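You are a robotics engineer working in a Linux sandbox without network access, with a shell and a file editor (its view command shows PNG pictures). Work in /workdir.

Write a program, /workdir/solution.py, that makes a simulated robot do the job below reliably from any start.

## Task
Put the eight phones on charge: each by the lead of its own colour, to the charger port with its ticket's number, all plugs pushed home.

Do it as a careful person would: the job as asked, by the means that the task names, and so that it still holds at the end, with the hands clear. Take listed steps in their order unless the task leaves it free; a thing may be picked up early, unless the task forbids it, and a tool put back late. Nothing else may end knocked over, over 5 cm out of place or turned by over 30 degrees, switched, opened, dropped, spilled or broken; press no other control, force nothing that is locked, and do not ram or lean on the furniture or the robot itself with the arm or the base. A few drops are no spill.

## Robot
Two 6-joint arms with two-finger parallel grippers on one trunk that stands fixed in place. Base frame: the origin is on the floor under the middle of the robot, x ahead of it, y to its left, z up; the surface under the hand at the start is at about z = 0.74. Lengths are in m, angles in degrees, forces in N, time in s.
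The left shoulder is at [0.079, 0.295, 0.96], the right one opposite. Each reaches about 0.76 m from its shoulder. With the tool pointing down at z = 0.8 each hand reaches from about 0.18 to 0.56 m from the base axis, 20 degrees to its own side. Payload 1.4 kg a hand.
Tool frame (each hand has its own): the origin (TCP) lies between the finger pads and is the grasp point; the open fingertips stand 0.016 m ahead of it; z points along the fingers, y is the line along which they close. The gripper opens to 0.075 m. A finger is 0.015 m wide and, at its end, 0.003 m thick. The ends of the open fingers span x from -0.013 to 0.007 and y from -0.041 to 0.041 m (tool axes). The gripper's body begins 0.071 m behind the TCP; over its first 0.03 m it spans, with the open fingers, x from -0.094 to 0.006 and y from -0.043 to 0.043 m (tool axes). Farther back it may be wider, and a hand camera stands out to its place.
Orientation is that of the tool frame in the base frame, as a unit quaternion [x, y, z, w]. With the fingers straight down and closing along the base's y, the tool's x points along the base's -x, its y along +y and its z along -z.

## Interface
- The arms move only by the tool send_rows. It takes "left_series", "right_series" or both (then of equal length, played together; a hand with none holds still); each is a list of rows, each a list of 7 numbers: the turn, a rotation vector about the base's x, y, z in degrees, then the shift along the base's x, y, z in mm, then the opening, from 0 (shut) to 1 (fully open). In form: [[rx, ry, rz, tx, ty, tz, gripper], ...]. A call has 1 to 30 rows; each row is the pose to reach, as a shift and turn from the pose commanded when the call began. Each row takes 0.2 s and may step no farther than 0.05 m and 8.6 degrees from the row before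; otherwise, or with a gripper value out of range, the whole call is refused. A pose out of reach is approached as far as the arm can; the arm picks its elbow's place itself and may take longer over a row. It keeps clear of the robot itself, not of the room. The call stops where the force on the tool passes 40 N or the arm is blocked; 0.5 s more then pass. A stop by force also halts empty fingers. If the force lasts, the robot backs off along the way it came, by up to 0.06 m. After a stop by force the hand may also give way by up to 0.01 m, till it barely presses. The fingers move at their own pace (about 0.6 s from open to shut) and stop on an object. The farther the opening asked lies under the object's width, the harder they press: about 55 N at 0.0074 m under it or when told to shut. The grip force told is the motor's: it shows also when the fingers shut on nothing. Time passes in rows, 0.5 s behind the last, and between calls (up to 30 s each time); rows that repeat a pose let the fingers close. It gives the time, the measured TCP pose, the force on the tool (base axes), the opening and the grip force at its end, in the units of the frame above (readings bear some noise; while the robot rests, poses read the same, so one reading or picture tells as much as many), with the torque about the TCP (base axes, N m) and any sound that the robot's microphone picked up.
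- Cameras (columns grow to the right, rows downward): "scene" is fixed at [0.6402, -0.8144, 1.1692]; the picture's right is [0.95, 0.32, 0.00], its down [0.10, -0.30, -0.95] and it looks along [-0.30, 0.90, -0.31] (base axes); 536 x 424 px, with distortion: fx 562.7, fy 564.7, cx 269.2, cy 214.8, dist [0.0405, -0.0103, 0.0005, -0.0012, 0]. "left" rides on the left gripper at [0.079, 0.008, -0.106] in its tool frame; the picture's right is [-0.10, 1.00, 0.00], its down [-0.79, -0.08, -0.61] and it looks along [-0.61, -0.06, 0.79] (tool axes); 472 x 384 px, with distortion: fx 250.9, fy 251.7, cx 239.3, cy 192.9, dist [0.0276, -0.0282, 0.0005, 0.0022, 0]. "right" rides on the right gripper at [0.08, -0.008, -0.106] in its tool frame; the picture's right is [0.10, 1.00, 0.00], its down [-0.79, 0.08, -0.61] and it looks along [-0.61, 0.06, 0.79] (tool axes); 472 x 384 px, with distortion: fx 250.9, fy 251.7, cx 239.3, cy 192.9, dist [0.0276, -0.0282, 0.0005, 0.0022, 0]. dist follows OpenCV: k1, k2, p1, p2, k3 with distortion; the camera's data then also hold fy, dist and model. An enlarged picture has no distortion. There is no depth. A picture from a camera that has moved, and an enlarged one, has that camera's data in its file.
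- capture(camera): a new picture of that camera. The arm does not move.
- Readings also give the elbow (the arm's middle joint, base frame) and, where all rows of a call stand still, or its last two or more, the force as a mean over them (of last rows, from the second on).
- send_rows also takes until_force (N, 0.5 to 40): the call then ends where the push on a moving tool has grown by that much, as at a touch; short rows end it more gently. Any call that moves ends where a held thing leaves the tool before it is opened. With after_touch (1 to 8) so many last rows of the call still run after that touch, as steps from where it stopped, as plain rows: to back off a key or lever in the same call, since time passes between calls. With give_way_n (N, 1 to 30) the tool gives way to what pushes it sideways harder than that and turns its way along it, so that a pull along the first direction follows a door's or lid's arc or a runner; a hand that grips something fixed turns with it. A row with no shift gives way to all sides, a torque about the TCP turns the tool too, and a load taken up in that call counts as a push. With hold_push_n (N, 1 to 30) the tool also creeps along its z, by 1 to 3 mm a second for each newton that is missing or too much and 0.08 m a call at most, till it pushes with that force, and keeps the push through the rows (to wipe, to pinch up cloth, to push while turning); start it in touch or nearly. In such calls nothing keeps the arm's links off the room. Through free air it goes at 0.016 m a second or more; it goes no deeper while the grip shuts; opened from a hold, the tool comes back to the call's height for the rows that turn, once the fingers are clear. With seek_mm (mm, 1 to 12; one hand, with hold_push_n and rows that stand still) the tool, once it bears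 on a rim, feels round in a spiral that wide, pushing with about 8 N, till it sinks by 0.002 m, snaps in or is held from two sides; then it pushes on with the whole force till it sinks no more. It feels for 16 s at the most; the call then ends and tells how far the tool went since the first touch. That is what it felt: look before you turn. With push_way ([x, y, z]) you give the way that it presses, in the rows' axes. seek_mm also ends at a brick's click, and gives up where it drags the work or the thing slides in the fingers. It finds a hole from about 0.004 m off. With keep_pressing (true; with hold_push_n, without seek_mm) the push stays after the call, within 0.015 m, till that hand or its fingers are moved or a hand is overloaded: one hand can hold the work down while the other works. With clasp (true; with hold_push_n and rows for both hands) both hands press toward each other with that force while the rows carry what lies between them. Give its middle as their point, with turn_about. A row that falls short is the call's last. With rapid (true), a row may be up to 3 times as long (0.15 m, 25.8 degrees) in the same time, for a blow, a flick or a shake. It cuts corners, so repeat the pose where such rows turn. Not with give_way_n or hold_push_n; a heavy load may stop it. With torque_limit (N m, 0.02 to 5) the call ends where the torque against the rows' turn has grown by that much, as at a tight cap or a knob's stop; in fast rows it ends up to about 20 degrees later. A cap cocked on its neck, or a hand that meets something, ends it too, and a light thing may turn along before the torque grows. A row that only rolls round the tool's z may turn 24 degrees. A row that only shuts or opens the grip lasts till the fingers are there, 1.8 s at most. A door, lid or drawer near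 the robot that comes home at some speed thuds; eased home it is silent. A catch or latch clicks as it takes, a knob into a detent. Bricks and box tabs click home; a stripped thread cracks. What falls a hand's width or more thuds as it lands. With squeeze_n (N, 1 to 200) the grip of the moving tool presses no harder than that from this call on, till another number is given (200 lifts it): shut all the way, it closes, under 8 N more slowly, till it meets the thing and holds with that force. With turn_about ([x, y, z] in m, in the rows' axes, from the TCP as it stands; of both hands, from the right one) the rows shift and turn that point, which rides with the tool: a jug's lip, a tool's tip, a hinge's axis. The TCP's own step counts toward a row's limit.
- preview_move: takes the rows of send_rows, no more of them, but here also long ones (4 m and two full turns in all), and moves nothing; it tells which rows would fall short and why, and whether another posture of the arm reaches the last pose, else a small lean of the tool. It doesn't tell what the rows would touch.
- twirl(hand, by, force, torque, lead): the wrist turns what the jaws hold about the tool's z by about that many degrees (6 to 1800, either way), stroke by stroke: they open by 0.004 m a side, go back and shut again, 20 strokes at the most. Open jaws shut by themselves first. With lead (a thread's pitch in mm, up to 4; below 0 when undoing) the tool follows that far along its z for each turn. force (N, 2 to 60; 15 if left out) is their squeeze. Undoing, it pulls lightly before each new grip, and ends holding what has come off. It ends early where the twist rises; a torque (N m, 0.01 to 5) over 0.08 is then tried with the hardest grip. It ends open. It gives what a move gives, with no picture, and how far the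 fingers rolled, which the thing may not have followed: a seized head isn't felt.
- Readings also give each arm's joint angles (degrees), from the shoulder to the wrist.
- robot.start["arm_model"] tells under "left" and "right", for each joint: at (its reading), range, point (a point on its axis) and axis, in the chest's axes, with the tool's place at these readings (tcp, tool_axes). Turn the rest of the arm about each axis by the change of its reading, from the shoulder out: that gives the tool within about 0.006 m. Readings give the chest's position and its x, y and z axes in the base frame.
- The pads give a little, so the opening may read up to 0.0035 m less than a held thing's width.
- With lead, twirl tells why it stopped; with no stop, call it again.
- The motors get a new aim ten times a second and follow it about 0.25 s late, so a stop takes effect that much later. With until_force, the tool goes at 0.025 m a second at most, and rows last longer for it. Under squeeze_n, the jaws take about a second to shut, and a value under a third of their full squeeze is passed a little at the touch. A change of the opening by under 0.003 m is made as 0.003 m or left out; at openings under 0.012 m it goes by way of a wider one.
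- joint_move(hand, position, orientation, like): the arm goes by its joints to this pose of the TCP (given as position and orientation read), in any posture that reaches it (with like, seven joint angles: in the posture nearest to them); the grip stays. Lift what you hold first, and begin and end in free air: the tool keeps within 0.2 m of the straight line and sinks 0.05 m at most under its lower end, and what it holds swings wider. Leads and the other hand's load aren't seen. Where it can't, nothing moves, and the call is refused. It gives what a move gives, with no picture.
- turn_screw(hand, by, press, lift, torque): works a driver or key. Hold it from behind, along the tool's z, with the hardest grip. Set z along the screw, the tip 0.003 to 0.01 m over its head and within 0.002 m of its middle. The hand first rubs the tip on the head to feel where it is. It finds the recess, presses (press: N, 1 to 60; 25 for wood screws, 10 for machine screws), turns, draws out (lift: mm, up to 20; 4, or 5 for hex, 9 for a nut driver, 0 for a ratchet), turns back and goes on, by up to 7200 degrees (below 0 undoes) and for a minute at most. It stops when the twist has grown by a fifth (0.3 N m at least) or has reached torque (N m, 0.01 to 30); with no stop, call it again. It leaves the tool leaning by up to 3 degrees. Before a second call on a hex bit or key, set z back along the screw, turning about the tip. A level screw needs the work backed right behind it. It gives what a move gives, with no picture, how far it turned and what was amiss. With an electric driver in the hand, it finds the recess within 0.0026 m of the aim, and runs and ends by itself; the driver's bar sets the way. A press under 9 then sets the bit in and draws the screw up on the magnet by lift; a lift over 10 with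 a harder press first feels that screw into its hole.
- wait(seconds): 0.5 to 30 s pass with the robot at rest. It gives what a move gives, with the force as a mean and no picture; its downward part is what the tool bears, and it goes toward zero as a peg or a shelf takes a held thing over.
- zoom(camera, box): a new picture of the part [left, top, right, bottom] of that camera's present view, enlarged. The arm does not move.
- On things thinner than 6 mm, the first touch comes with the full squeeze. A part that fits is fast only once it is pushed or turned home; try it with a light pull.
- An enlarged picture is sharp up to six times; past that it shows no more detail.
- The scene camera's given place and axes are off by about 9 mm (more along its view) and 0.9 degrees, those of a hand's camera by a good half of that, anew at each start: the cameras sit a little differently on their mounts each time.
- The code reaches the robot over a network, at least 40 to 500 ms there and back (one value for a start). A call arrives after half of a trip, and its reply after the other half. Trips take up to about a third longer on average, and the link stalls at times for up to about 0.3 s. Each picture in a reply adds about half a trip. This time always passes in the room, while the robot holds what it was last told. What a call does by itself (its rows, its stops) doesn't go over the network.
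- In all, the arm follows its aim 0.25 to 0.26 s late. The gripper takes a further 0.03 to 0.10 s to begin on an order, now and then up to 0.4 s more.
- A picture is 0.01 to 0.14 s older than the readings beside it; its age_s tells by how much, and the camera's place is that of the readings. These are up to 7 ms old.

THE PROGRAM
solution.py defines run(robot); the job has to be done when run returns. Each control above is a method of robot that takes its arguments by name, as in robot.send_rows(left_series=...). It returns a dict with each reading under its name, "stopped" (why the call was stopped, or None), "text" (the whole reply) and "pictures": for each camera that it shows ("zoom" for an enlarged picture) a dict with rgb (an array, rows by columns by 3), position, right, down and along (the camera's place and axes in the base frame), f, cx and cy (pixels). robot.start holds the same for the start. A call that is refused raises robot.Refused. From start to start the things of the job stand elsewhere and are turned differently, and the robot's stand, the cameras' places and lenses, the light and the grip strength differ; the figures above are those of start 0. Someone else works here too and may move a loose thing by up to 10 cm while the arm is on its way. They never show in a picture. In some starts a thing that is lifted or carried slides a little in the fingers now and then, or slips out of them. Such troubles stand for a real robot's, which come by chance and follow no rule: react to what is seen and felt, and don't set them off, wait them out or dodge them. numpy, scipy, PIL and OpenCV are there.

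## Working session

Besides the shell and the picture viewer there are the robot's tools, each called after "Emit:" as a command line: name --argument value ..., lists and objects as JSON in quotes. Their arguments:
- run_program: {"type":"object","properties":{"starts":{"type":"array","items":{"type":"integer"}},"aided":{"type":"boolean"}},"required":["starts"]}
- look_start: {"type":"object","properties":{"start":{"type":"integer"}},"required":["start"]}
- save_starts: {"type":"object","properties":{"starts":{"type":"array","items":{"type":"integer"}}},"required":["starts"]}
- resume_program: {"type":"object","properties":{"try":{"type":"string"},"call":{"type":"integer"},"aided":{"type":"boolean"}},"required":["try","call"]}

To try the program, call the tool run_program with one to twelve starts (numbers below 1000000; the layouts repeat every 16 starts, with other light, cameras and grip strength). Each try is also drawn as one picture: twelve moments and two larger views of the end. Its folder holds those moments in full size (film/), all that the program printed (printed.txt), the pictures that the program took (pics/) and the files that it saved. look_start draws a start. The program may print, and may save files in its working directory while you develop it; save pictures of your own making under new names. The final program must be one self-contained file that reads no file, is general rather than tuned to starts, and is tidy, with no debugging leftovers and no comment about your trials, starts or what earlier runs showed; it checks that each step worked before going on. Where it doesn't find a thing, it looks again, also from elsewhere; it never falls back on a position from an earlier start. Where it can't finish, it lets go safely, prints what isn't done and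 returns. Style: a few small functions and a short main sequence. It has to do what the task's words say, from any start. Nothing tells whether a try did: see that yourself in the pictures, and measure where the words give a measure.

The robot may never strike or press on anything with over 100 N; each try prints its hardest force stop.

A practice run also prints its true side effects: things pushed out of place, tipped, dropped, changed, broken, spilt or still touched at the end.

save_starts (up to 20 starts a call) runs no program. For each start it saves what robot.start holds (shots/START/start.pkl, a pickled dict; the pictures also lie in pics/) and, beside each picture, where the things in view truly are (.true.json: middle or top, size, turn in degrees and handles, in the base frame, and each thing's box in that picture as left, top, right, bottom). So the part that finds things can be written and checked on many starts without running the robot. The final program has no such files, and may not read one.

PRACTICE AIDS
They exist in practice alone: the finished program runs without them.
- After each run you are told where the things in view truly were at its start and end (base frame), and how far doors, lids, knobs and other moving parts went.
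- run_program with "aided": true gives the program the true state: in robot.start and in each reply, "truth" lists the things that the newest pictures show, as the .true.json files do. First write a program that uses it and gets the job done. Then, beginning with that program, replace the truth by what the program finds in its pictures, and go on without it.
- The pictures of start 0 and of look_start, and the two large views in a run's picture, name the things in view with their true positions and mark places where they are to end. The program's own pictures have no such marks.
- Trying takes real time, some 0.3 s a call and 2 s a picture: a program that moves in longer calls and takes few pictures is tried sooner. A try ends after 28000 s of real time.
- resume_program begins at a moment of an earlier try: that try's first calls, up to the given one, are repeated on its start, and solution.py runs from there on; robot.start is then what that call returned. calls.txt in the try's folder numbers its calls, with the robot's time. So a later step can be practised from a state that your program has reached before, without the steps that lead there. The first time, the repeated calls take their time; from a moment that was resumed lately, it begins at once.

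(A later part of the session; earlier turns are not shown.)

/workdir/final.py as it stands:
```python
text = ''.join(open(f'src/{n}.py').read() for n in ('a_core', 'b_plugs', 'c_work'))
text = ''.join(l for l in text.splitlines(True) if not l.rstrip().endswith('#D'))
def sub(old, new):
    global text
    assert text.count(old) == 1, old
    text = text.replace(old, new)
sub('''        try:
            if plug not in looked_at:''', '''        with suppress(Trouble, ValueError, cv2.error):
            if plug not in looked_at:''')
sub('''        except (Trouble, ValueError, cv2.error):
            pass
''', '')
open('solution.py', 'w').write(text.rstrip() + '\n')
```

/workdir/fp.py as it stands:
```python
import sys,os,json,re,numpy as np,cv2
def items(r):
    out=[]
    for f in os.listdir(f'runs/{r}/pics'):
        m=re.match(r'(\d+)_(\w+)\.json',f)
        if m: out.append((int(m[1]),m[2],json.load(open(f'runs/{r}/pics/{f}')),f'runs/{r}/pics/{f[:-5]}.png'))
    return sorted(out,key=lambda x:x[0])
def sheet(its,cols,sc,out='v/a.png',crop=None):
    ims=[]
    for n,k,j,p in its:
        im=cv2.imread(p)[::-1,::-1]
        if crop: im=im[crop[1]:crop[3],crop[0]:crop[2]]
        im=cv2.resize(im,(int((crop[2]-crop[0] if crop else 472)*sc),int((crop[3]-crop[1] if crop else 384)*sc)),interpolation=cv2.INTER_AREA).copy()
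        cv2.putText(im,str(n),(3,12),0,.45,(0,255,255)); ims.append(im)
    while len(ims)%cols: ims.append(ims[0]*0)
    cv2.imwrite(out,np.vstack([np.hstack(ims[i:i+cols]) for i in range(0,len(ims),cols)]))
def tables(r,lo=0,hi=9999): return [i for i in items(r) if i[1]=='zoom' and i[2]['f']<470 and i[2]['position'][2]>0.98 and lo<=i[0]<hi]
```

View /workdir/v/a.png

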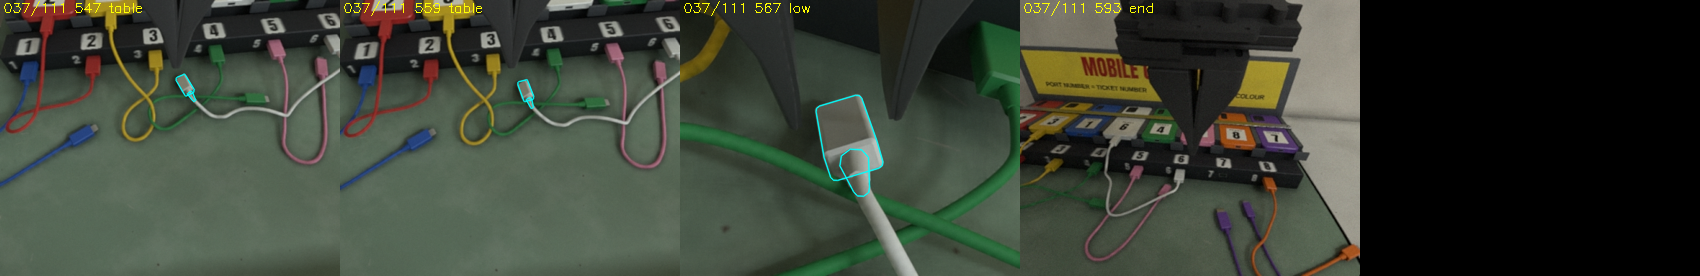

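```bash
cd /workdir && python3 final.py && grep -n "say(\|\.tag\|note_plug\|PLAN" solution.py; python3 -c "import solution"; wc -l solution.py; python3 -m pyflakes solution.py 2>/dev/null; cp solution.py final_038.py; cp -r src src_038
cat > endcheck.py <<'F'
from fp import *
def last(r):
    z=[i for i in items(r) if i[1]=='zoom']; out=[]
    for i in z[::-1]:
        if abs(i[2]['f']/250-4.5)>0.35: break
        out.append(i)
    return out[::-1]
its=[]
for r in sys.argv[1:]:
    l=last(r); print(r,len(l),[i[0] for i in l][:1]); l=l[-16:]; its+=l[-8:]
sheet(its,8,0.46)
F
python3 endcheck.py 028_start20[89] 028_start21[0-4] 2>/dev/null || (cd runs; R=$(ls -d 028_start20[89] 028_start21[0-4]); cd ..; python3 endcheck.py $R)
```

```text
1496 solution.py
028_start208 16 [684]
028_start209 34 [742]
028_start210 16 [675]
028_start211 16 [688]
028_start212 16 [784]
028_start213 16 [779]
028_start214 33 [681]
```

View /workdir/v/a.png

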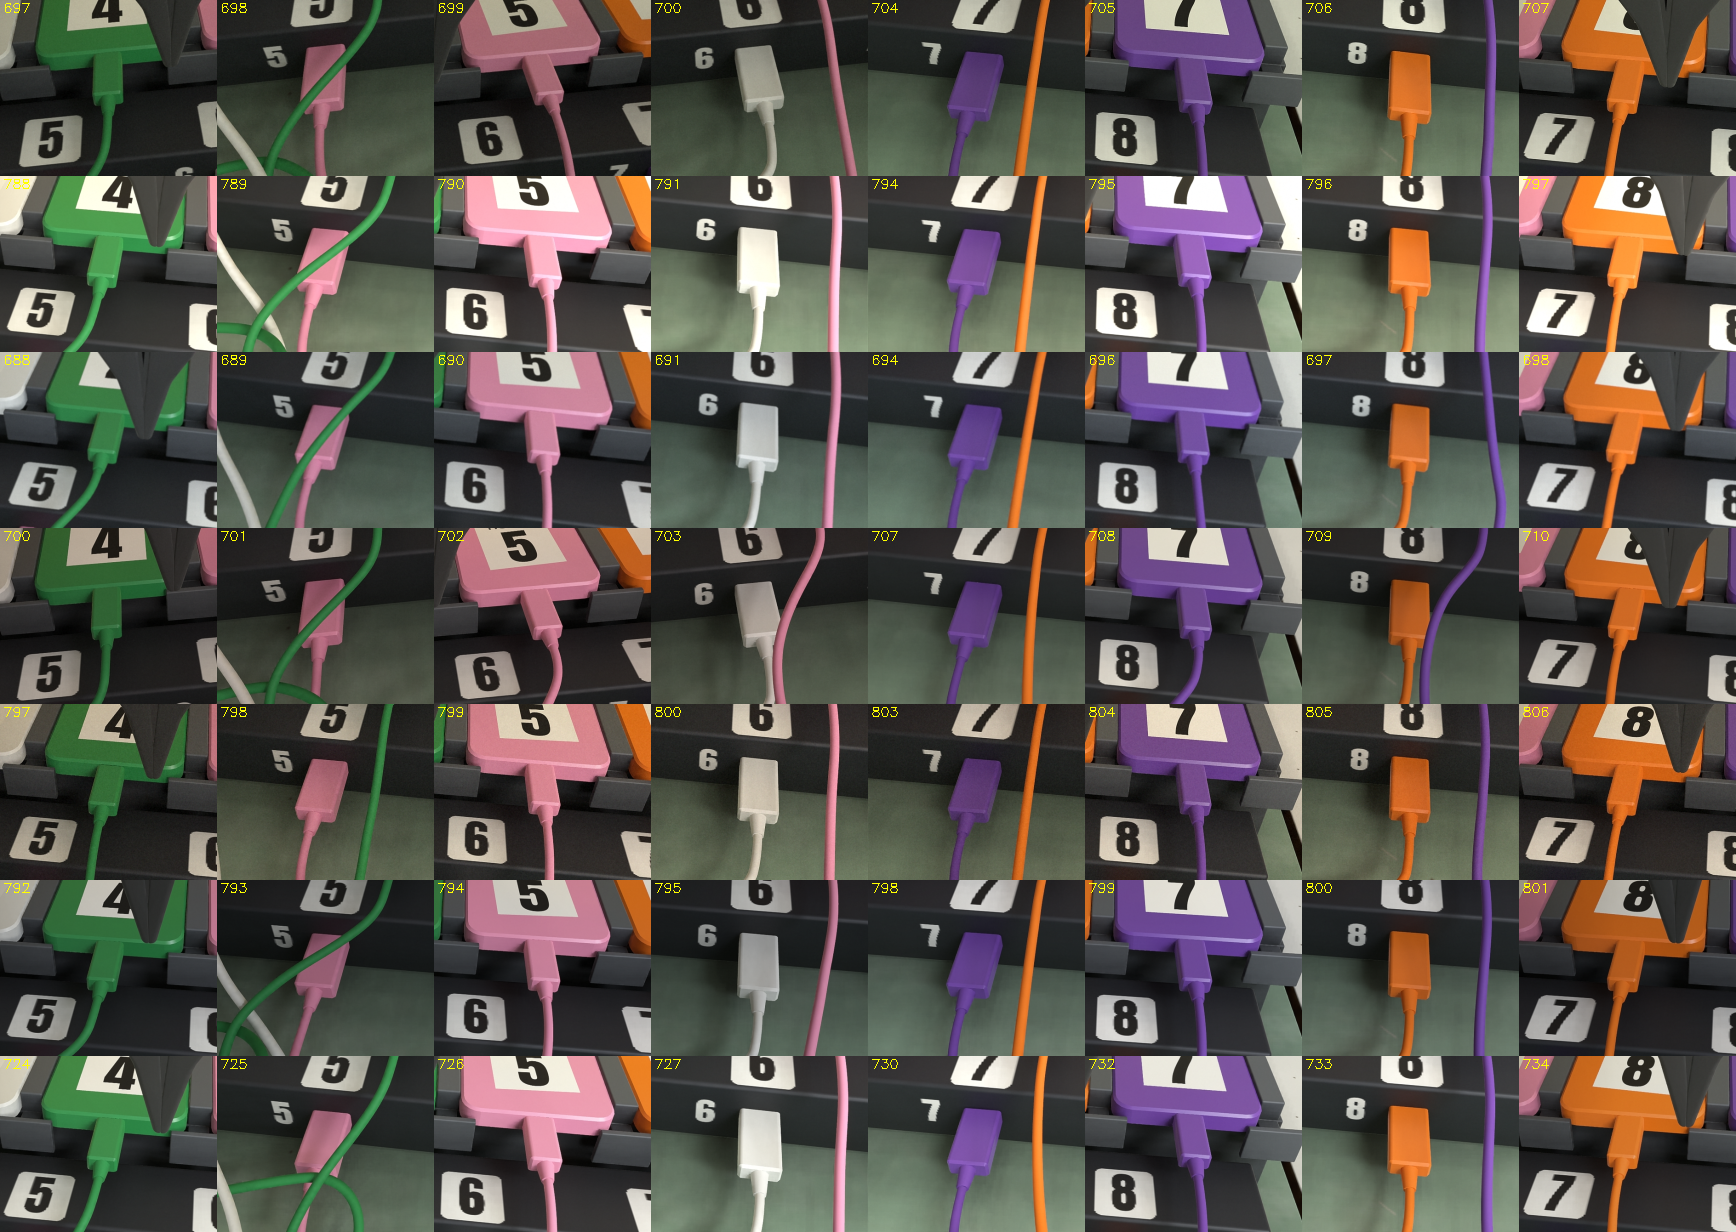

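Emit:
run_program --starts '[216,217,218,219,220,221,222,223]'

```text
start 216: the program ran to its end; ended at 969 s after 705 calls; force stops 0; side effects: none; picture: runs/038_start216/film.png
truly, at the start (base frame, m): red charging lead middle [0.257, 0.302, 0.742]; red wide plug middle [0.344, 0.308, 0.745], turned -99.0 degrees; red slim plug middle [0.336, 0.269, 0.744], turned -99.0 degrees; yellow charging lead middle [0.301, 0.188, 0.745]; yellow wide plug middle [0.39, 0.159, 0.745], turned -123.0 degrees; yellow slim plug middle [0.335, 0.104, 0.744], turned -141.0 degrees; blue charging lead middle [0.34, 0.348, 0.742]; blue wide plug middle [0.409, 0.399, 0.745], turned -64.0 degrees; blue slim plug middle [0.426, 0.362, 0.744], turned -64.0 degrees; white charging lead middle [0.26, -0.028, 0.742]; white wide plug middle [0.347, -0.018, 0.745], turned -97.0 degrees; white slim plug middle [0.341, -0.058, 0.744], turned -97.0 degrees; green charging lead middle [0.304, 0.218, 0.742]; green wide plug middle [0.389, 0.235, 0.745], turned -90.0 degrees; green slim plug middle [0.387, 0.196, 0.744], turned -92.0 degrees; pink charging lead middle [0.336, 0.014, 0.742]
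truly, at the end (base frame, m): red charging lead middle [0.406, 0.343, 0.781]; red wide plug middle [0.454, 0.294, 0.76], turned -90.0 degrees; red slim plug middle [0.497, 0.348, 0.798], turned -90.0 degrees; yellow charging lead middle [0.416, 0.206, 0.784]; yellow wide plug middle [0.454, 0.212, 0.76], turned -90.0 degrees; yellow slim plug middle [0.497, 0.266, 0.798], turned -89.0 degrees; blue charging lead middle [0.414, 0.274, 0.777]; blue wide plug middle [0.454, 0.376, 0.76], turned -90.0 degrees; blue slim plug middle [0.497, 0.184, 0.798], turned -90.0 degrees; white charging lead middle [0.408, 0.043, 0.779]; white wide plug middle [0.454, -0.034, 0.76], turned -90.0 degrees; white slim plug middle [0.497, 0.102, 0.798], turned -90.0 degrees; green charging lead middle [0.414, 0.099, 0.792]; green wide plug middle [0.454, 0.13, 0.76], turned -90.0 degrees; green slim plug middle [0.497, 0.02, 0.797], turned -90.0 degrees; pink charging lead middle [0.399, -0.017, 0.776]

start 217: the program ran to its end; ended at 1245 s after 860 calls; force stops 0; side effects: none; picture: runs/038_start217/film.png
truly, at the start (base frame, m): red charging lead middle [0.238, 0.357, 0.742]; red wide plug middle [0.323, 0.376, 0.745], turned -90.0 degrees; red slim plug middle [0.322, 0.336, 0.744], turned -90.0 degrees; yellow charging lead middle [0.325, 0.248, 0.742]; yellow wide plug middle [0.41, 0.231, 0.745], turned -115.0 degrees; yellow slim plug middle [0.392, 0.195, 0.744], turned -115.0 degrees; blue charging lead middle [0.3, 0.506, 0.742]; blue wide plug middle [0.384, 0.485, 0.745], turned -117.0 degrees; blue slim plug middle [0.365, 0.45, 0.744], turned -117.0 degrees; white charging lead middle [0.34, 0.055, 0.742]; white wide plug middle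 [0.426, 0.07, 0.745], turned -93.0 degrees; white slim plug middle [0.423, 0.03, 0.744], turned -93.0 degrees; green charging lead middle [0.355, 0.337, 0.742]; green wide plug middle [0.423, 0.384, 0.745], turned -108.0 degrees; green slim plug middle [0.41, 0.347, 0.744], turned -108.0 degrees; pink charging lead middle [0.265, 0.116, 0.742]
truly, at the end (base frame, m): yellow wide plug middle [0.454, 0.312, 0.76], turned -90.0 degrees; blue charging lead middle [0.415, 0.373, 0.772]; blue slim plug middle [0.497, 0.284, 0.798], turned -90.0 degrees; white charging lead middle [0.424, 0.142, 0.772]; white wide plug middle [0.454, 0.066, 0.759], turned -90.0 degrees; white slim plug middle [0.497, 0.202, 0.798], turned -90.0 degrees; green charging lead middle [0.426, 0.147, 0.769]; green wide plug middle [0.454, 0.23, 0.76], turned -90.0 degrees; green slim plug middle [0.497, 0.12, 0.798], turned -90.0 degrees; pink charging lead middle [0.4, 0.079, 0.77]; pink wide plug middle [0.454, 0.148, 0.76], turned -90.0 degrees; pink slim plug middle [0.497, 0.038, 0.798], turned -90.0 degrees; orange charging lead middle [0.405, -0.051, 0.782]; orange wide plug middle [0.454, -0.098, 0.76], turned -90.0 degrees; orange slim plug middle [0.497, -0.044, 0.798], turned -90.0 degrees; purple charging lead middle [0.4, -0.079, 0.771]

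start 218: the program ran to its end; ended at 1008 s after 644 calls; force stops 0; side effects: none; picture: runs/038_start218/film.png
truly, at the start (base frame, m): red charging lead middle [0.347, 0.297, 0.742]; red wide plug middle [0.434, 0.3, 0.745], turned -101.0 degrees; red slim plug middle [0.425, 0.261, 0.744], turned -101.0 degrees; yellow charging lead middle [0.308, 0.107, 0.742]; yellow wide plug middle [0.392, 0.13, 0.745], turned -89.0 degrees; yellow slim plug middle [0.392, 0.089, 0.744], turned -89.0 degrees; blue charging lead middle [0.299, 0.405, 0.742]; blue wide plug middle [0.383, 0.384, 0.745], turned -118.0 degrees; blue slim plug middle [0.363, 0.349, 0.744], turned -118.0 degrees; white charging lead middle [0.34, -0.063, 0.742]; white wide plug middle [0.419, -0.026, 0.745], turned -78.0 degrees; white slim plug middle [0.426, -0.066, 0.744], turned -78.0 degrees; green charging lead middle [0.339, 0.224, 0.742]; green wide plug middle [0.426, 0.215, 0.745], turned -109.0 degrees; green slim plug middle [0.412, 0.177, 0.744], turned -109.0 degrees; pink charging lead middle [0.357, 0.021, 0.742]
truly, at the end (base frame, m): red charging lead middle [0.456, 0.343, 0.779]; red wide plug middle [0.504, 0.294, 0.76], turned -90.0 degrees; red slim plug middle [0.547, 0.348, 0.797], turned -90.0 degrees; yellow charging lead middle [0.457, 0.261, 0.779]; yellow wide plug middle [0.504, 0.212, 0.76], turned -91.0 degrees; yellow slim plug middle [0.547, 0.266, 0.798], turned -90.0 degrees; blue charging lead middle [0.465, 0.273, 0.772]; blue wide plug middle [0.504, 0.376, 0.76], turned -89.0 degrees; blue slim plug middle [0.547, 0.184, 0.798], turned -90.0 degrees; white charging lead middle [0.462, 0.044, 0.773]; white wide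 plug middle [0.505, -0.034, 0.76], turned -90.0 degrees; white slim plug middle [0.547, 0.102, 0.798], turned -90.0 degrees; green charging lead middle [0.47, 0.064, 0.772]; green wide plug middle [0.504, 0.13, 0.76], turned -89.0 degrees; green slim plug middle [0.547, 0.02, 0.797], turned -90.0 degrees; pink charging lead middle [0.45, -0.02, 0.771]

start 219: the program ran to its end; ended at 1119 s after 646 calls; force stops 0; side effects: none; picture: runs/038_start219/film.png
truly, at the start (base frame, m): red charging lead middle [0.361, 0.269, 0.742]; red wide plug middle [0.443, 0.301, 0.745], turned -81.0 degrees; red slim plug middle [0.446, 0.26, 0.744], turned -82.0 degrees; yellow charging lead middle [0.312, 0.122, 0.742]; yellow wide plug middle [0.398, 0.136, 0.745], turned -94.0 degrees; yellow slim plug middle [0.394, 0.096, 0.744], turned -94.0 degrees; blue charging lead middle [0.307, 0.382, 0.742]; blue wide plug middle [0.391, 0.405, 0.745], turned -88.0 degrees; blue slim plug middle [0.391, 0.364, 0.744], turned -88.0 degrees; white charging lead middle [0.363, -0.039, 0.742]; white wide plug middle [0.45, -0.028, 0.745], turned -96.0 degrees; white slim plug middle [0.444, -0.068, 0.744], turned -96.0 degrees; green charging lead middle [0.355, 0.192, 0.742]; green wide plug middle [0.435, 0.216, 0.745], turned -86.0 degrees; green slim plug middle [0.443, 0.176, 0.744], turned -91.0 degrees; pink charging lead middle [0.343, 0.025, 0.742]
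truly, at the end (base frame, m): red charging lead middle [0.457, 0.344, 0.779]; red wide plug middle [0.504, 0.294, 0.76], turned -90.0 degrees; red slim plug middle [0.547, 0.348, 0.798], turned -90.0 degrees; yellow charging lead middle [0.456, 0.26, 0.779]; yellow wide plug middle [0.505, 0.212, 0.76], turned -90.0 degrees; yellow slim plug middle [0.547, 0.266, 0.797], turned -90.0 degrees; blue charging lead middle [0.465, 0.272, 0.773]; blue wide plug middle [0.504, 0.376, 0.76], turned -90.0 degrees; blue slim plug middle [0.547, 0.184, 0.798], turned -90.0 degrees; white charging lead middle [0.462, 0.044, 0.773]; white wide plug middle [0.504, -0.034, 0.76], turned -90.0 degrees; white slim plug middle [0.547, 0.102, 0.798], turned -90.0 degrees; green charging lead middle [0.471, 0.065, 0.773]; green wide plug middle [0.504, 0.13, 0.76], turned -89.0 degrees; green slim plug middle [0.547, 0.02, 0.797], turned -91.0 degrees; pink charging lead middle [0.45, -0.02, 0.771]

start 220: the program ran to its end; ended at 1282 s after 696 calls; force stops 0; side effects: none; picture: runs/038_start220/film.png
truly, at the start (base frame, m): red charging lead middle [0.26, 0.263, 0.742]; red wide plug middle [0.344, 0.288, 0.745], turned -86.0 degrees; red slim plug middle [0.345, 0.248, 0.744], turned -86.0 degrees; yellow charging lead middle [0.316, 0.126, 0.742]; yellow wide plug middle [0.401, 0.146, 0.745], turned -91.0 degrees; yellow slim plug middle [0.399, 0.106, 0.744], turned -91.0 degrees; blue charging lead middle [0.362, 0.32, 0.742]; blue wide plug middle [0.439, 0.355, 0.745], turned -72.0 degrees; blue slim plug middle [0.45, 0.316, 0.744], turned -72.0 degrees; white charging lead middle [0.37, -0.044, 0.742]; white wide plug middle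 [0.455, -0.029, 0.745], turned -92.0 degrees; white slim plug middle [0.452, -0.068, 0.744], turned -92.0 degrees; green charging lead middle [0.411, 0.169, 0.743]; green wide plug middle [0.466, 0.139, 0.745], turned -96.0 degrees; green slim plug middle [0.46, 0.099, 0.744], turned -96.0 degrees; pink charging lead middle [0.324, 0.025, 0.742]
truly, at the end (base frame, m): red charging lead middle [0.457, 0.344, 0.776]; red wide plug middle [0.504, 0.294, 0.76], turned -90.0 degrees; red slim plug middle [0.547, 0.348, 0.798], turned -90.0 degrees; yellow charging lead middle [0.453, 0.257, 0.783]; yellow wide plug middle [0.504, 0.212, 0.76], turned -90.0 degrees; yellow slim plug middle [0.547, 0.266, 0.798], turned -90.0 degrees; blue charging lead middle [0.464, 0.273, 0.772]; blue wide plug middle [0.504, 0.375, 0.76], turned -88.0 degrees; blue slim plug middle [0.547, 0.184, 0.797], turned -90.0 degrees; white charging lead middle [0.461, 0.044, 0.773]; white wide plug middle [0.504, -0.034, 0.76], turned -90.0 degrees; white slim plug middle [0.547, 0.102, 0.798], turned -90.0 degrees; green charging lead middle [0.456, 0.079, 0.775]; green wide plug middle [0.504, 0.13, 0.76], turned -90.0 degrees; green slim plug middle [0.547, 0.02, 0.798], turned -90.0 degrees; pink charging lead middle [0.45, -0.02, 0.771]

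start 221: the program ran to its end; ended at 981 s after 723 calls; force stops 0; side effects: none; picture: runs/038_start221/film.png
truly, at the start (base frame, m): red charging lead middle [0.292, 0.259, 0.742]; red wide plug middle [0.371, 0.296, 0.745], turned -78.0 degrees; red slim plug middle [0.379, 0.257, 0.744], turned -78.0 degrees; yellow charging lead middle [0.262, 0.132, 0.743]; yellow wide plug middle [0.349, 0.147, 0.745], turned -91.0 degrees; yellow slim plug middle [0.342, 0.106, 0.745], turned -94.0 degrees; blue charging lead middle [0.302, 0.36, 0.742]; blue wide plug middle [0.378, 0.404, 0.745], turned -73.0 degrees; blue slim plug middle [0.388, 0.365, 0.744], turned -73.0 degrees; white charging lead middle [0.33, -0.052, 0.742]; white wide plug middle [0.412, -0.023, 0.745], turned -83.0 degrees; white slim plug middle [0.415, -0.063, 0.744], turned -83.0 degrees; green charging lead middle [0.329, 0.101, 0.742]; green wide plug middle [0.41, 0.133, 0.745], turned -82.0 degrees; green slim plug middle [0.415, 0.093, 0.744], turned -82.0 degrees; pink charging lead middle [0.264, 0.046, 0.742]
truly, at the end (base frame, m): red charging lead middle [0.405, 0.342, 0.78]; red wide plug middle [0.454, 0.294, 0.76], turned -90.0 degrees; red slim plug middle [0.497, 0.348, 0.798], turned -90.0 degrees; yellow charging lead middle [0.403, 0.257, 0.784]; yellow wide plug middle [0.454, 0.212, 0.76], turned -90.0 degrees; yellow slim plug middle [0.497, 0.266, 0.798], turned -90.0 degrees; blue charging lead middle [0.414, 0.273, 0.772]; blue wide plug middle [0.454, 0.376, 0.76], turned -89.0 degrees; blue slim plug middle [0.497, 0.184, 0.798], turned -90.0 degrees; white charging lead middle [0.414, 0.041, 0.766]; white wide plug middle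 [0.455, -0.034, 0.76], turned -90.0 degrees; white slim plug middle [0.497, 0.101, 0.796], turned -87.0 degrees; green charging lead middle [0.399, 0.062, 0.769]; green wide plug middle [0.454, 0.13, 0.76], turned -90.0 degrees; green slim plug middle [0.497, 0.02, 0.798], turned -90.0 degrees; pink charging lead middle [0.4, -0.02, 0.768]

start 222: the program ran to its end; ended at 2638 s after 1624 calls; force stops 0; side effects: none; picture: runs/038_start222/film.png
truly, at the start (base frame, m): red charging lead middle [0.345, 0.291, 0.743]; red wide plug middle [0.428, 0.303, 0.745], turned -97.0 degrees; red slim plug middle [0.43, 0.27, 0.744], turned -92.0 degrees; yellow charging lead middle [0.328, 0.129, 0.742]; yellow wide plug middle [0.414, 0.142, 0.745], turned -95.0 degrees; yellow slim plug middle [0.409, 0.102, 0.744], turned -95.0 degrees; blue charging lead middle [0.336, 0.336, 0.744]; blue wide plug middle [0.409, 0.387, 0.745], turned -67.0 degrees; blue slim plug middle [0.42, 0.346, 0.744], turned -68.0 degrees; white charging lead middle [0.371, -0.069, 0.742]; white wide plug middle [0.446, -0.024, 0.745], turned -72.0 degrees; white slim plug middle [0.457, -0.062, 0.744], turned -72.0 degrees; green charging lead middle [0.388, 0.195, 0.742]; green wide plug middle [0.473, 0.218, 0.745], turned -87.0 degrees; green slim plug middle [0.473, 0.178, 0.744], turned -87.0 degrees; pink charging lead middle [0.39, 0.059, 0.742]
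truly, at the end (base frame, m): red charging lead middle [0.449, 0.346, 0.754]; red wide plug middle [0.432, 0.305, 0.745], turned -111.0 degrees; red slim plug middle [0.508, 0.386, 0.744], turned -171.0 degrees; yellow charging lead middle [0.459, 0.267, 0.762]; yellow wide plug middle [0.504, 0.212, 0.76], turned -90.0 degrees; yellow slim plug middle [0.547, 0.266, 0.797], turned -90.0 degrees; blue charging lead middle [0.473, 0.281, 0.771]; blue wide plug middle [0.504, 0.376, 0.76], turned -90.0 degrees; blue slim plug middle [0.547, 0.184, 0.798], turned -90.0 degrees; white charging lead middle [0.463, 0.042, 0.774]; white wide plug middle [0.504, -0.034, 0.76], turned -90.0 degrees; white slim plug middle [0.547, 0.102, 0.797], turned -90.0 degrees; green charging lead middle [0.468, 0.065, 0.782]; green wide plug middle [0.504, 0.13, 0.76], turned -89.0 degrees; green slim plug middle [0.547, 0.02, 0.797], turned -90.0 degrees; pink charging lead middle [0.45, -0.02, 0.769]
Not done: the charger end of the lead for phone 1 from the left isn't home.
Not done: the phone end of the lead for phone 1 from the left isn't home.

start 223: the program ran to its end; ended at 2203 s after 1546 calls; force stops 4, the hardest at 45 N; side effects: none; picture: runs/038_start223/film.png
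truly, at the start (base frame, m): red charging lead middle [0.295, 0.248, 0.742]; red wide plug middle [0.364, 0.302, 0.745], turned -65.0 degrees; red slim plug middle [0.38, 0.265, 0.744], turned -65.0 degrees; yellow charging lead middle [0.338, 0.114, 0.742]; yellow wide plug middle [0.419, 0.145, 0.745], turned -83.0 degrees; yellow slim plug middle [0.423, 0.105, 0.744], turned -83.0 degrees; blue charging lead middle [0.233, 0.354, 0.742]; blue wide plug middle [0.312, 0.391, 0.745], turned -78.0 degrees; blue slim plug middle [0.319, 0.351, 0.744], turned -78.0 degrees; white charging lead middle [0.299, -0.052, 0.742]; white wide plug middle [0.384, -0.033, 0.745], turned -90.0 degrees; white slim plug middle [0.382, -0.073, 0.744], turned -90.0 degrees; green charging lead middle [0.232, 0.15, 0.743]; green wide plug middle [0.316, 0.16, 0.745], turned -97.0 degrees; green slim plug middle [0.315, 0.119, 0.745], turned -99.0 degrees; pink charging lead middle [0.339, 0.013, 0.742]
truly, at the end (base frame, m): red charging lead middle [0.415, 0.349, 0.774]; red wide plug middle [0.454, 0.294, 0.76], turned -90.0 degrees; red slim plug middle [0.497, 0.348, 0.798], turned -90.0 degrees; yellow charging lead middle [0.363, 0.142, 0.774]; yellow wide plug middle [0.454, 0.211, 0.759], turned -89.0 degrees; yellow slim plug middle [0.372, 0.061, 0.746], turned 74.0 degrees; blue charging lead middle [0.414, 0.271, 0.771]; blue wide plug middle [0.453, 0.375, 0.76], turned -87.0 degrees; blue slim plug middle [0.497, 0.184, 0.798], turned -90.0 degrees; white charging lead middle [0.412, 0.043, 0.773]; white wide plug middle [0.454, -0.034, 0.76], turned -90.0 degrees; white slim plug middle [0.497, 0.102, 0.798], turned -90.0 degrees; green charging lead middle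 [0.417, 0.101, 0.793]; green wide plug middle [0.454, 0.13, 0.76], turned 90.0 degrees; green slim plug middle [0.497, 0.02, 0.798], turned 90.0 degrees; pink charging lead middle [0.399, -0.02, 0.772]
Not done: the phone end of the lead for phone 2 from the left isn't home.
```

```bash
cd /workdir; python3 - <<'F'
from fp import *
t=tables('038_start222'); print(len(t),[i[0] for i in t])
t=[i for i in t if i[2]['position'][1]>0.15]
sheet(t[:40],8,0.5)
t=tables('038_start223'); print(len(t),[i[0] for i in t])
t=[i for i in t if 0.0<i[2]['position'][1]]
sheet(t[:48],8,0.5,'v/b.png')
F
grep -n "stopped\|pop" runs/038_start22[23]/calls.txt | cut -c1-200 | head -20; head -5 runs/038_start222/calls.txt | cut -c1-200
```

```text
103 [46, 51, 55, 59, 79, 117, 138, 174, 189, 225, 228, 232, 249, 282, 286, 319, 336, 368, 401, 435, 438, 471, 485, 488, 520, 523, 537, 571, 603, 609, 629, 661, 675, 691, 704, 708, 741, 775, 793, 809, 825, 884, 890, 899, 904, 913, 917, 926, 930, 940, 944, 948, 964, 968, 972, 976, 1018, 1039, 1043, 1056, 1101, 1157, 1161, 1164, 1169, 1172, 1177, 1182, 1191, 1205, 1214, 1231, 1240, 1263, 1478, 1482, 1485, 1489, 1492, 1496, 1500, 1509, 1513, 1517, 1536, 1552, 1557, 1561, 1564, 1568, 1572, 1575, 1584, 1593, 1598, 1603, 1607, 1611, 1615, 1618, 1627, 1630, 1643]
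133 [44, 49, 53, 57, 94, 131, 167, 185, 206, 241, 274, 287, 320, 325, 358, 372, 375, 391, 395, 412, 416, 420, 423, 445, 448, 462, 494, 511, 514, 518, 522, 527, 531, 535, 539, 563, 567, 571, 576, 580, 584, 588, 592, 610, 629, 663, 696, 699, 731, 744, 778, 782, 786, 789, 792, 795, 799, 812, 815, 819, 823, 827, 831, 835, 839, 857, 874, 891, 895, 899, 903, 907, 911, 923, 927, 930, 948, 951, 963, 980, 984, 987, 1004, 1020, 1023, 1026, 1036, 1052, 1055, 1067, 1084, 1087, 1099, 1103, 1107, 1111, 1127, 1131, 1148, 1164, 1167, 1179, 1196, 1209, 1215, 1221, 1225, 1228, 1232, 1236, 1239, 1242, 1247, 1254, 1259, 1272, 1305, 1309, 1312, 1316, 1322, 1341, 1357, 1390, 1422, 1426, 1430, 1441, 1455, 1468, 1481, 1485, 1518]
1 3.6 s send_rows
2 6.3 s send_rows
3 6.7 s capture
4 9.5 s send_rows
5 9.8 s zoom
```

View /workdir/v/a.png

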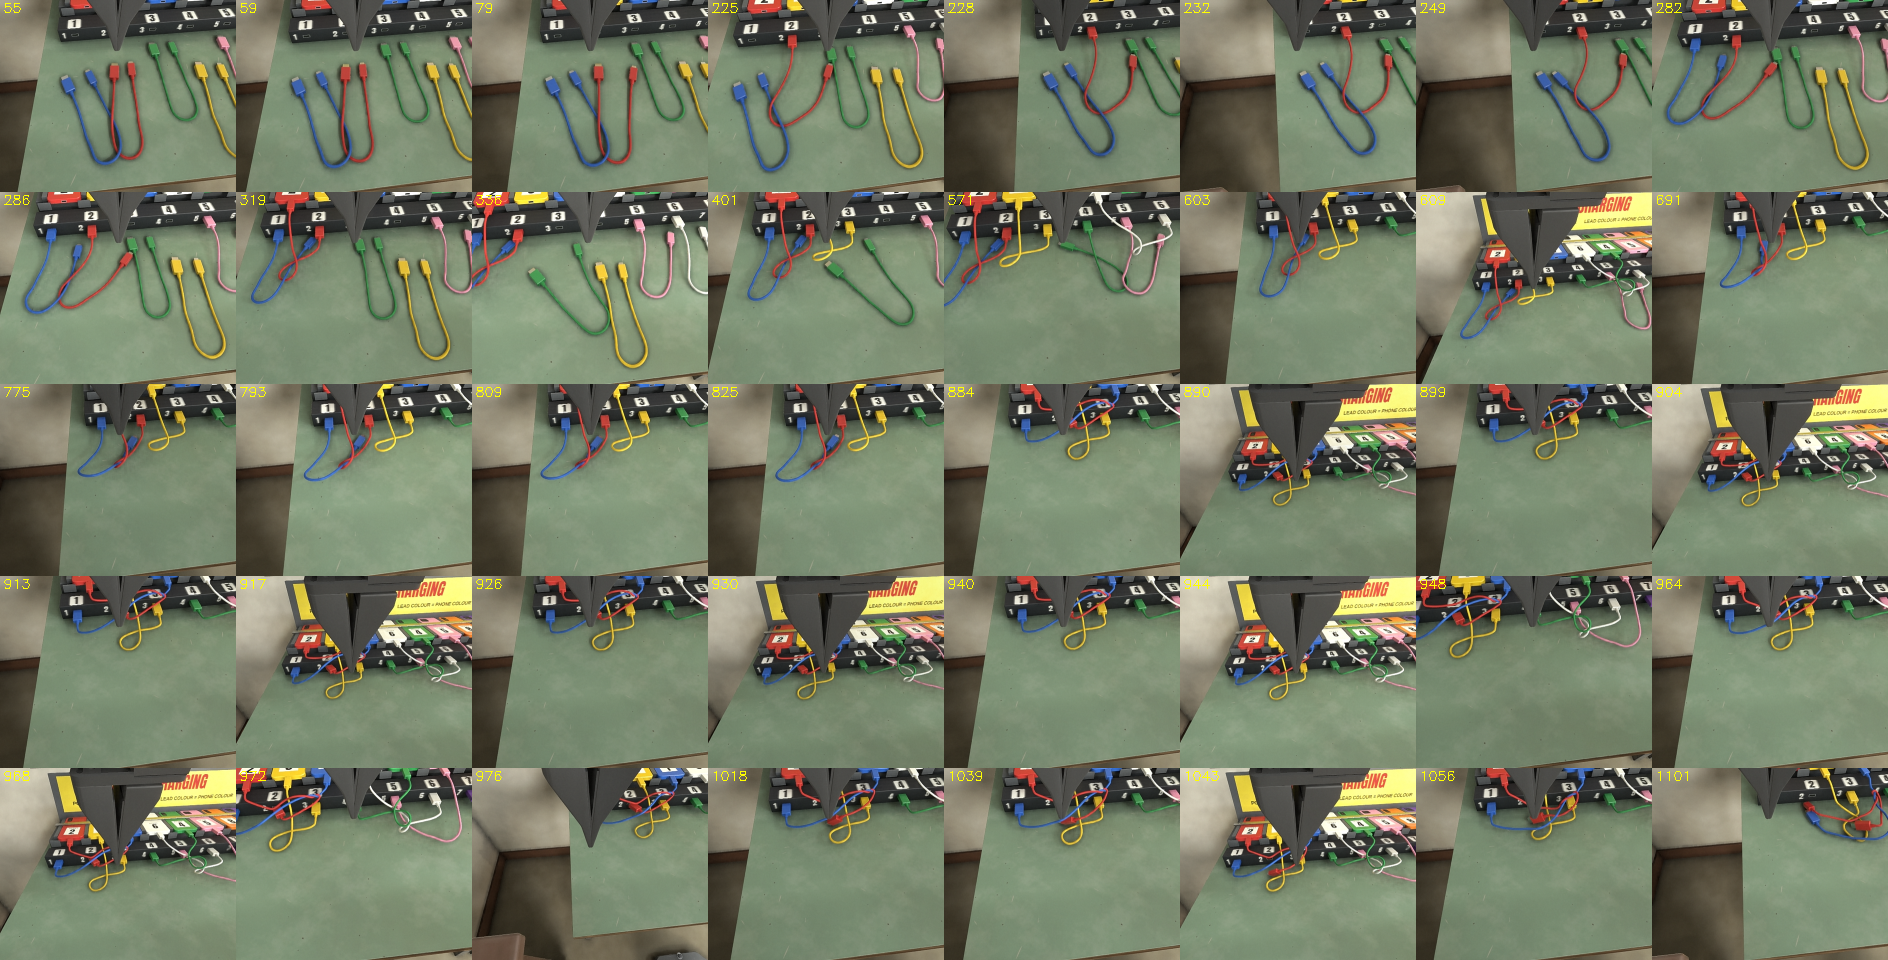

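View /workdir/v/b.png

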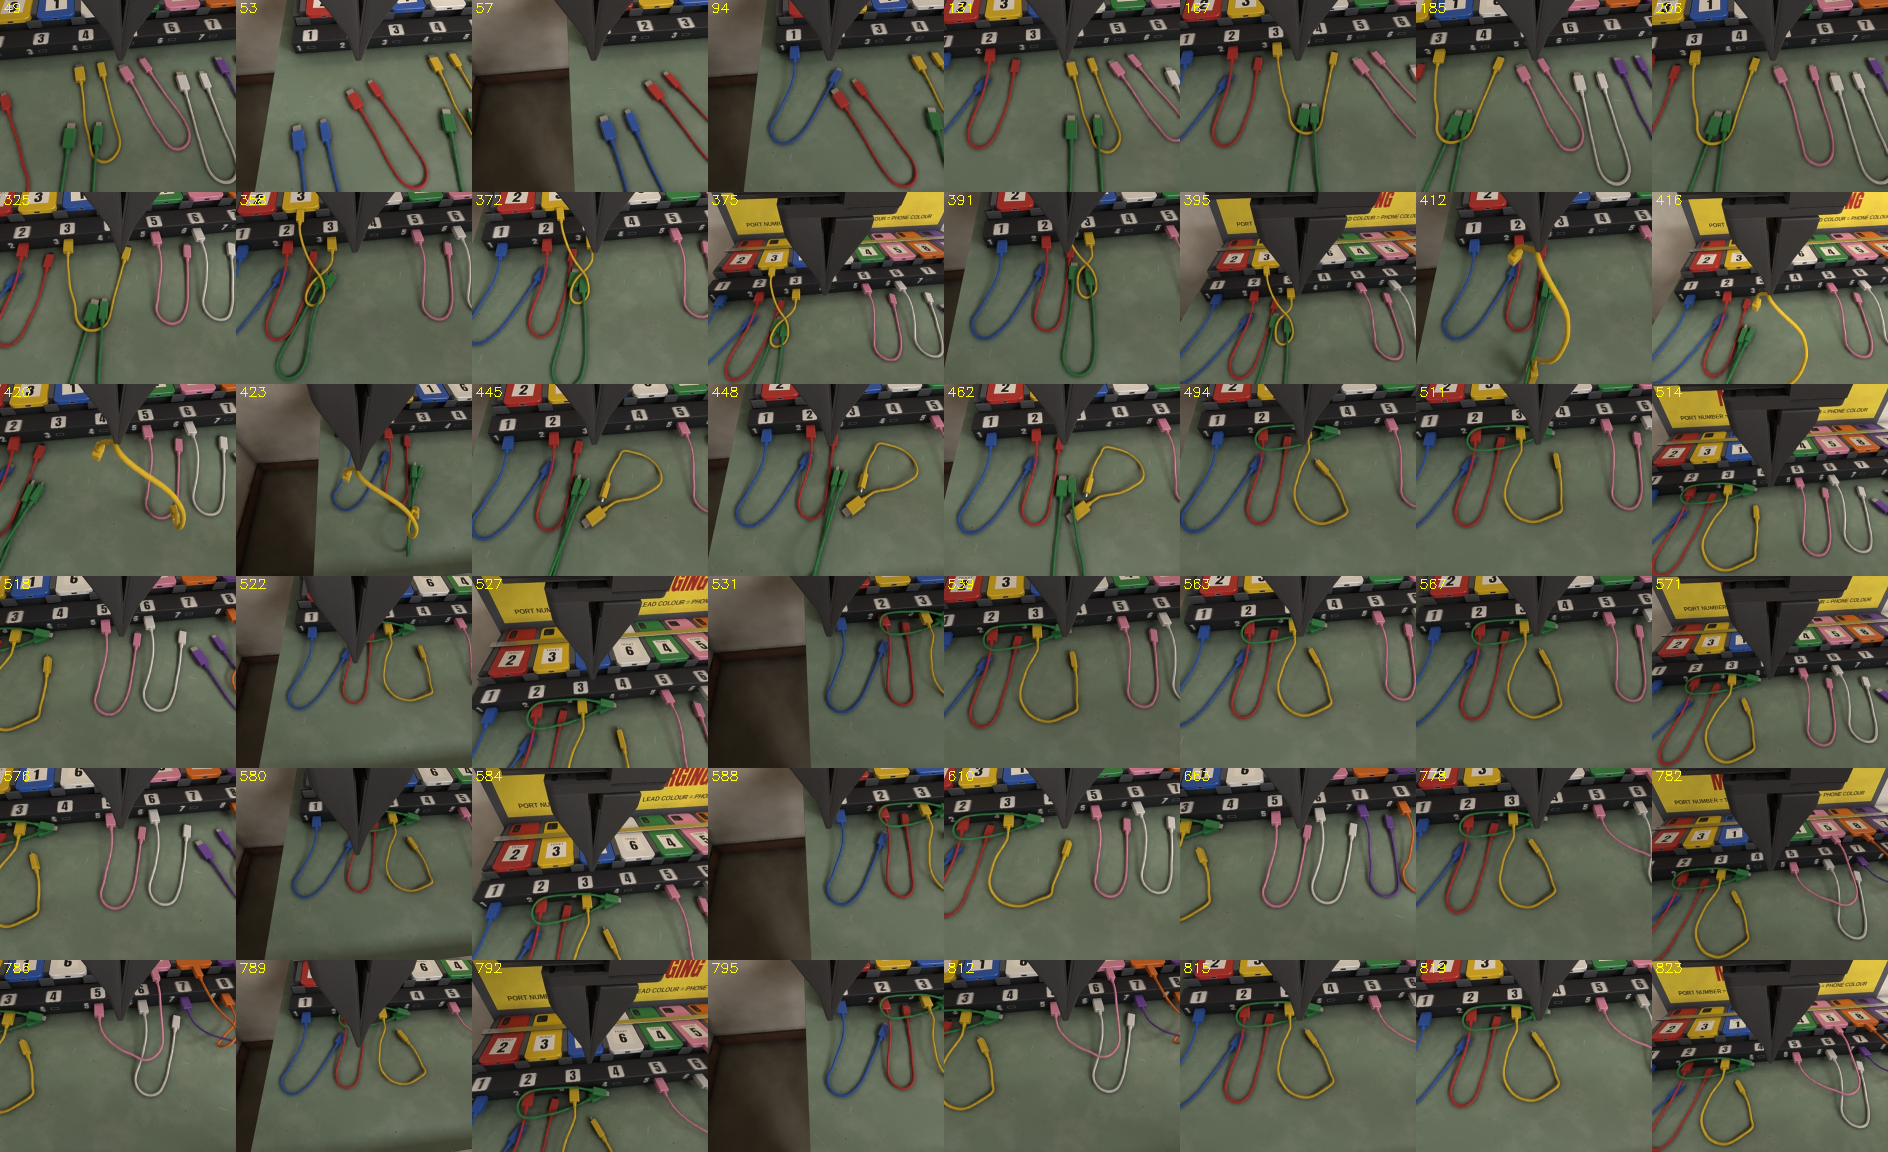

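```bash
cd /workdir && python3 - <<'F'
from fp import *
a=[i for i in items('038_start223') if 163<=i[0]<=206 or 356<=i[0]<=413]
sheet(a,9,0.44)
a=[i for i in items('038_start222') if 603<=i[0]<=630 or 675<=i[0]<=704 or 775<=i[0]<=850]
sheet(a,9,0.44,'v/b.png')
F
sed -n '395,413p' runs/038_start223/calls.txt | tr '\n' ';'
```

```text
395 545.5 s send_rows;396 545.6 s capture;397 546.0 s zoom;398 549.4 s send_rows;399 551.9 s send_rows;400 552.0 s capture;401 552.4 s zoom;402 557.4 s send_rows;403 557.5 s capture;404 557.9 s zoom;405 561.1 s zoom;406 564.3 s send_rows;407 565.5 s send_rows;408 566.5 s send_rows;409 566.7 s capture;410 568.4 s send_rows;411 569.5 s send_rows;412 571.4 s send_rows;413 572.4 s send_rows;
```

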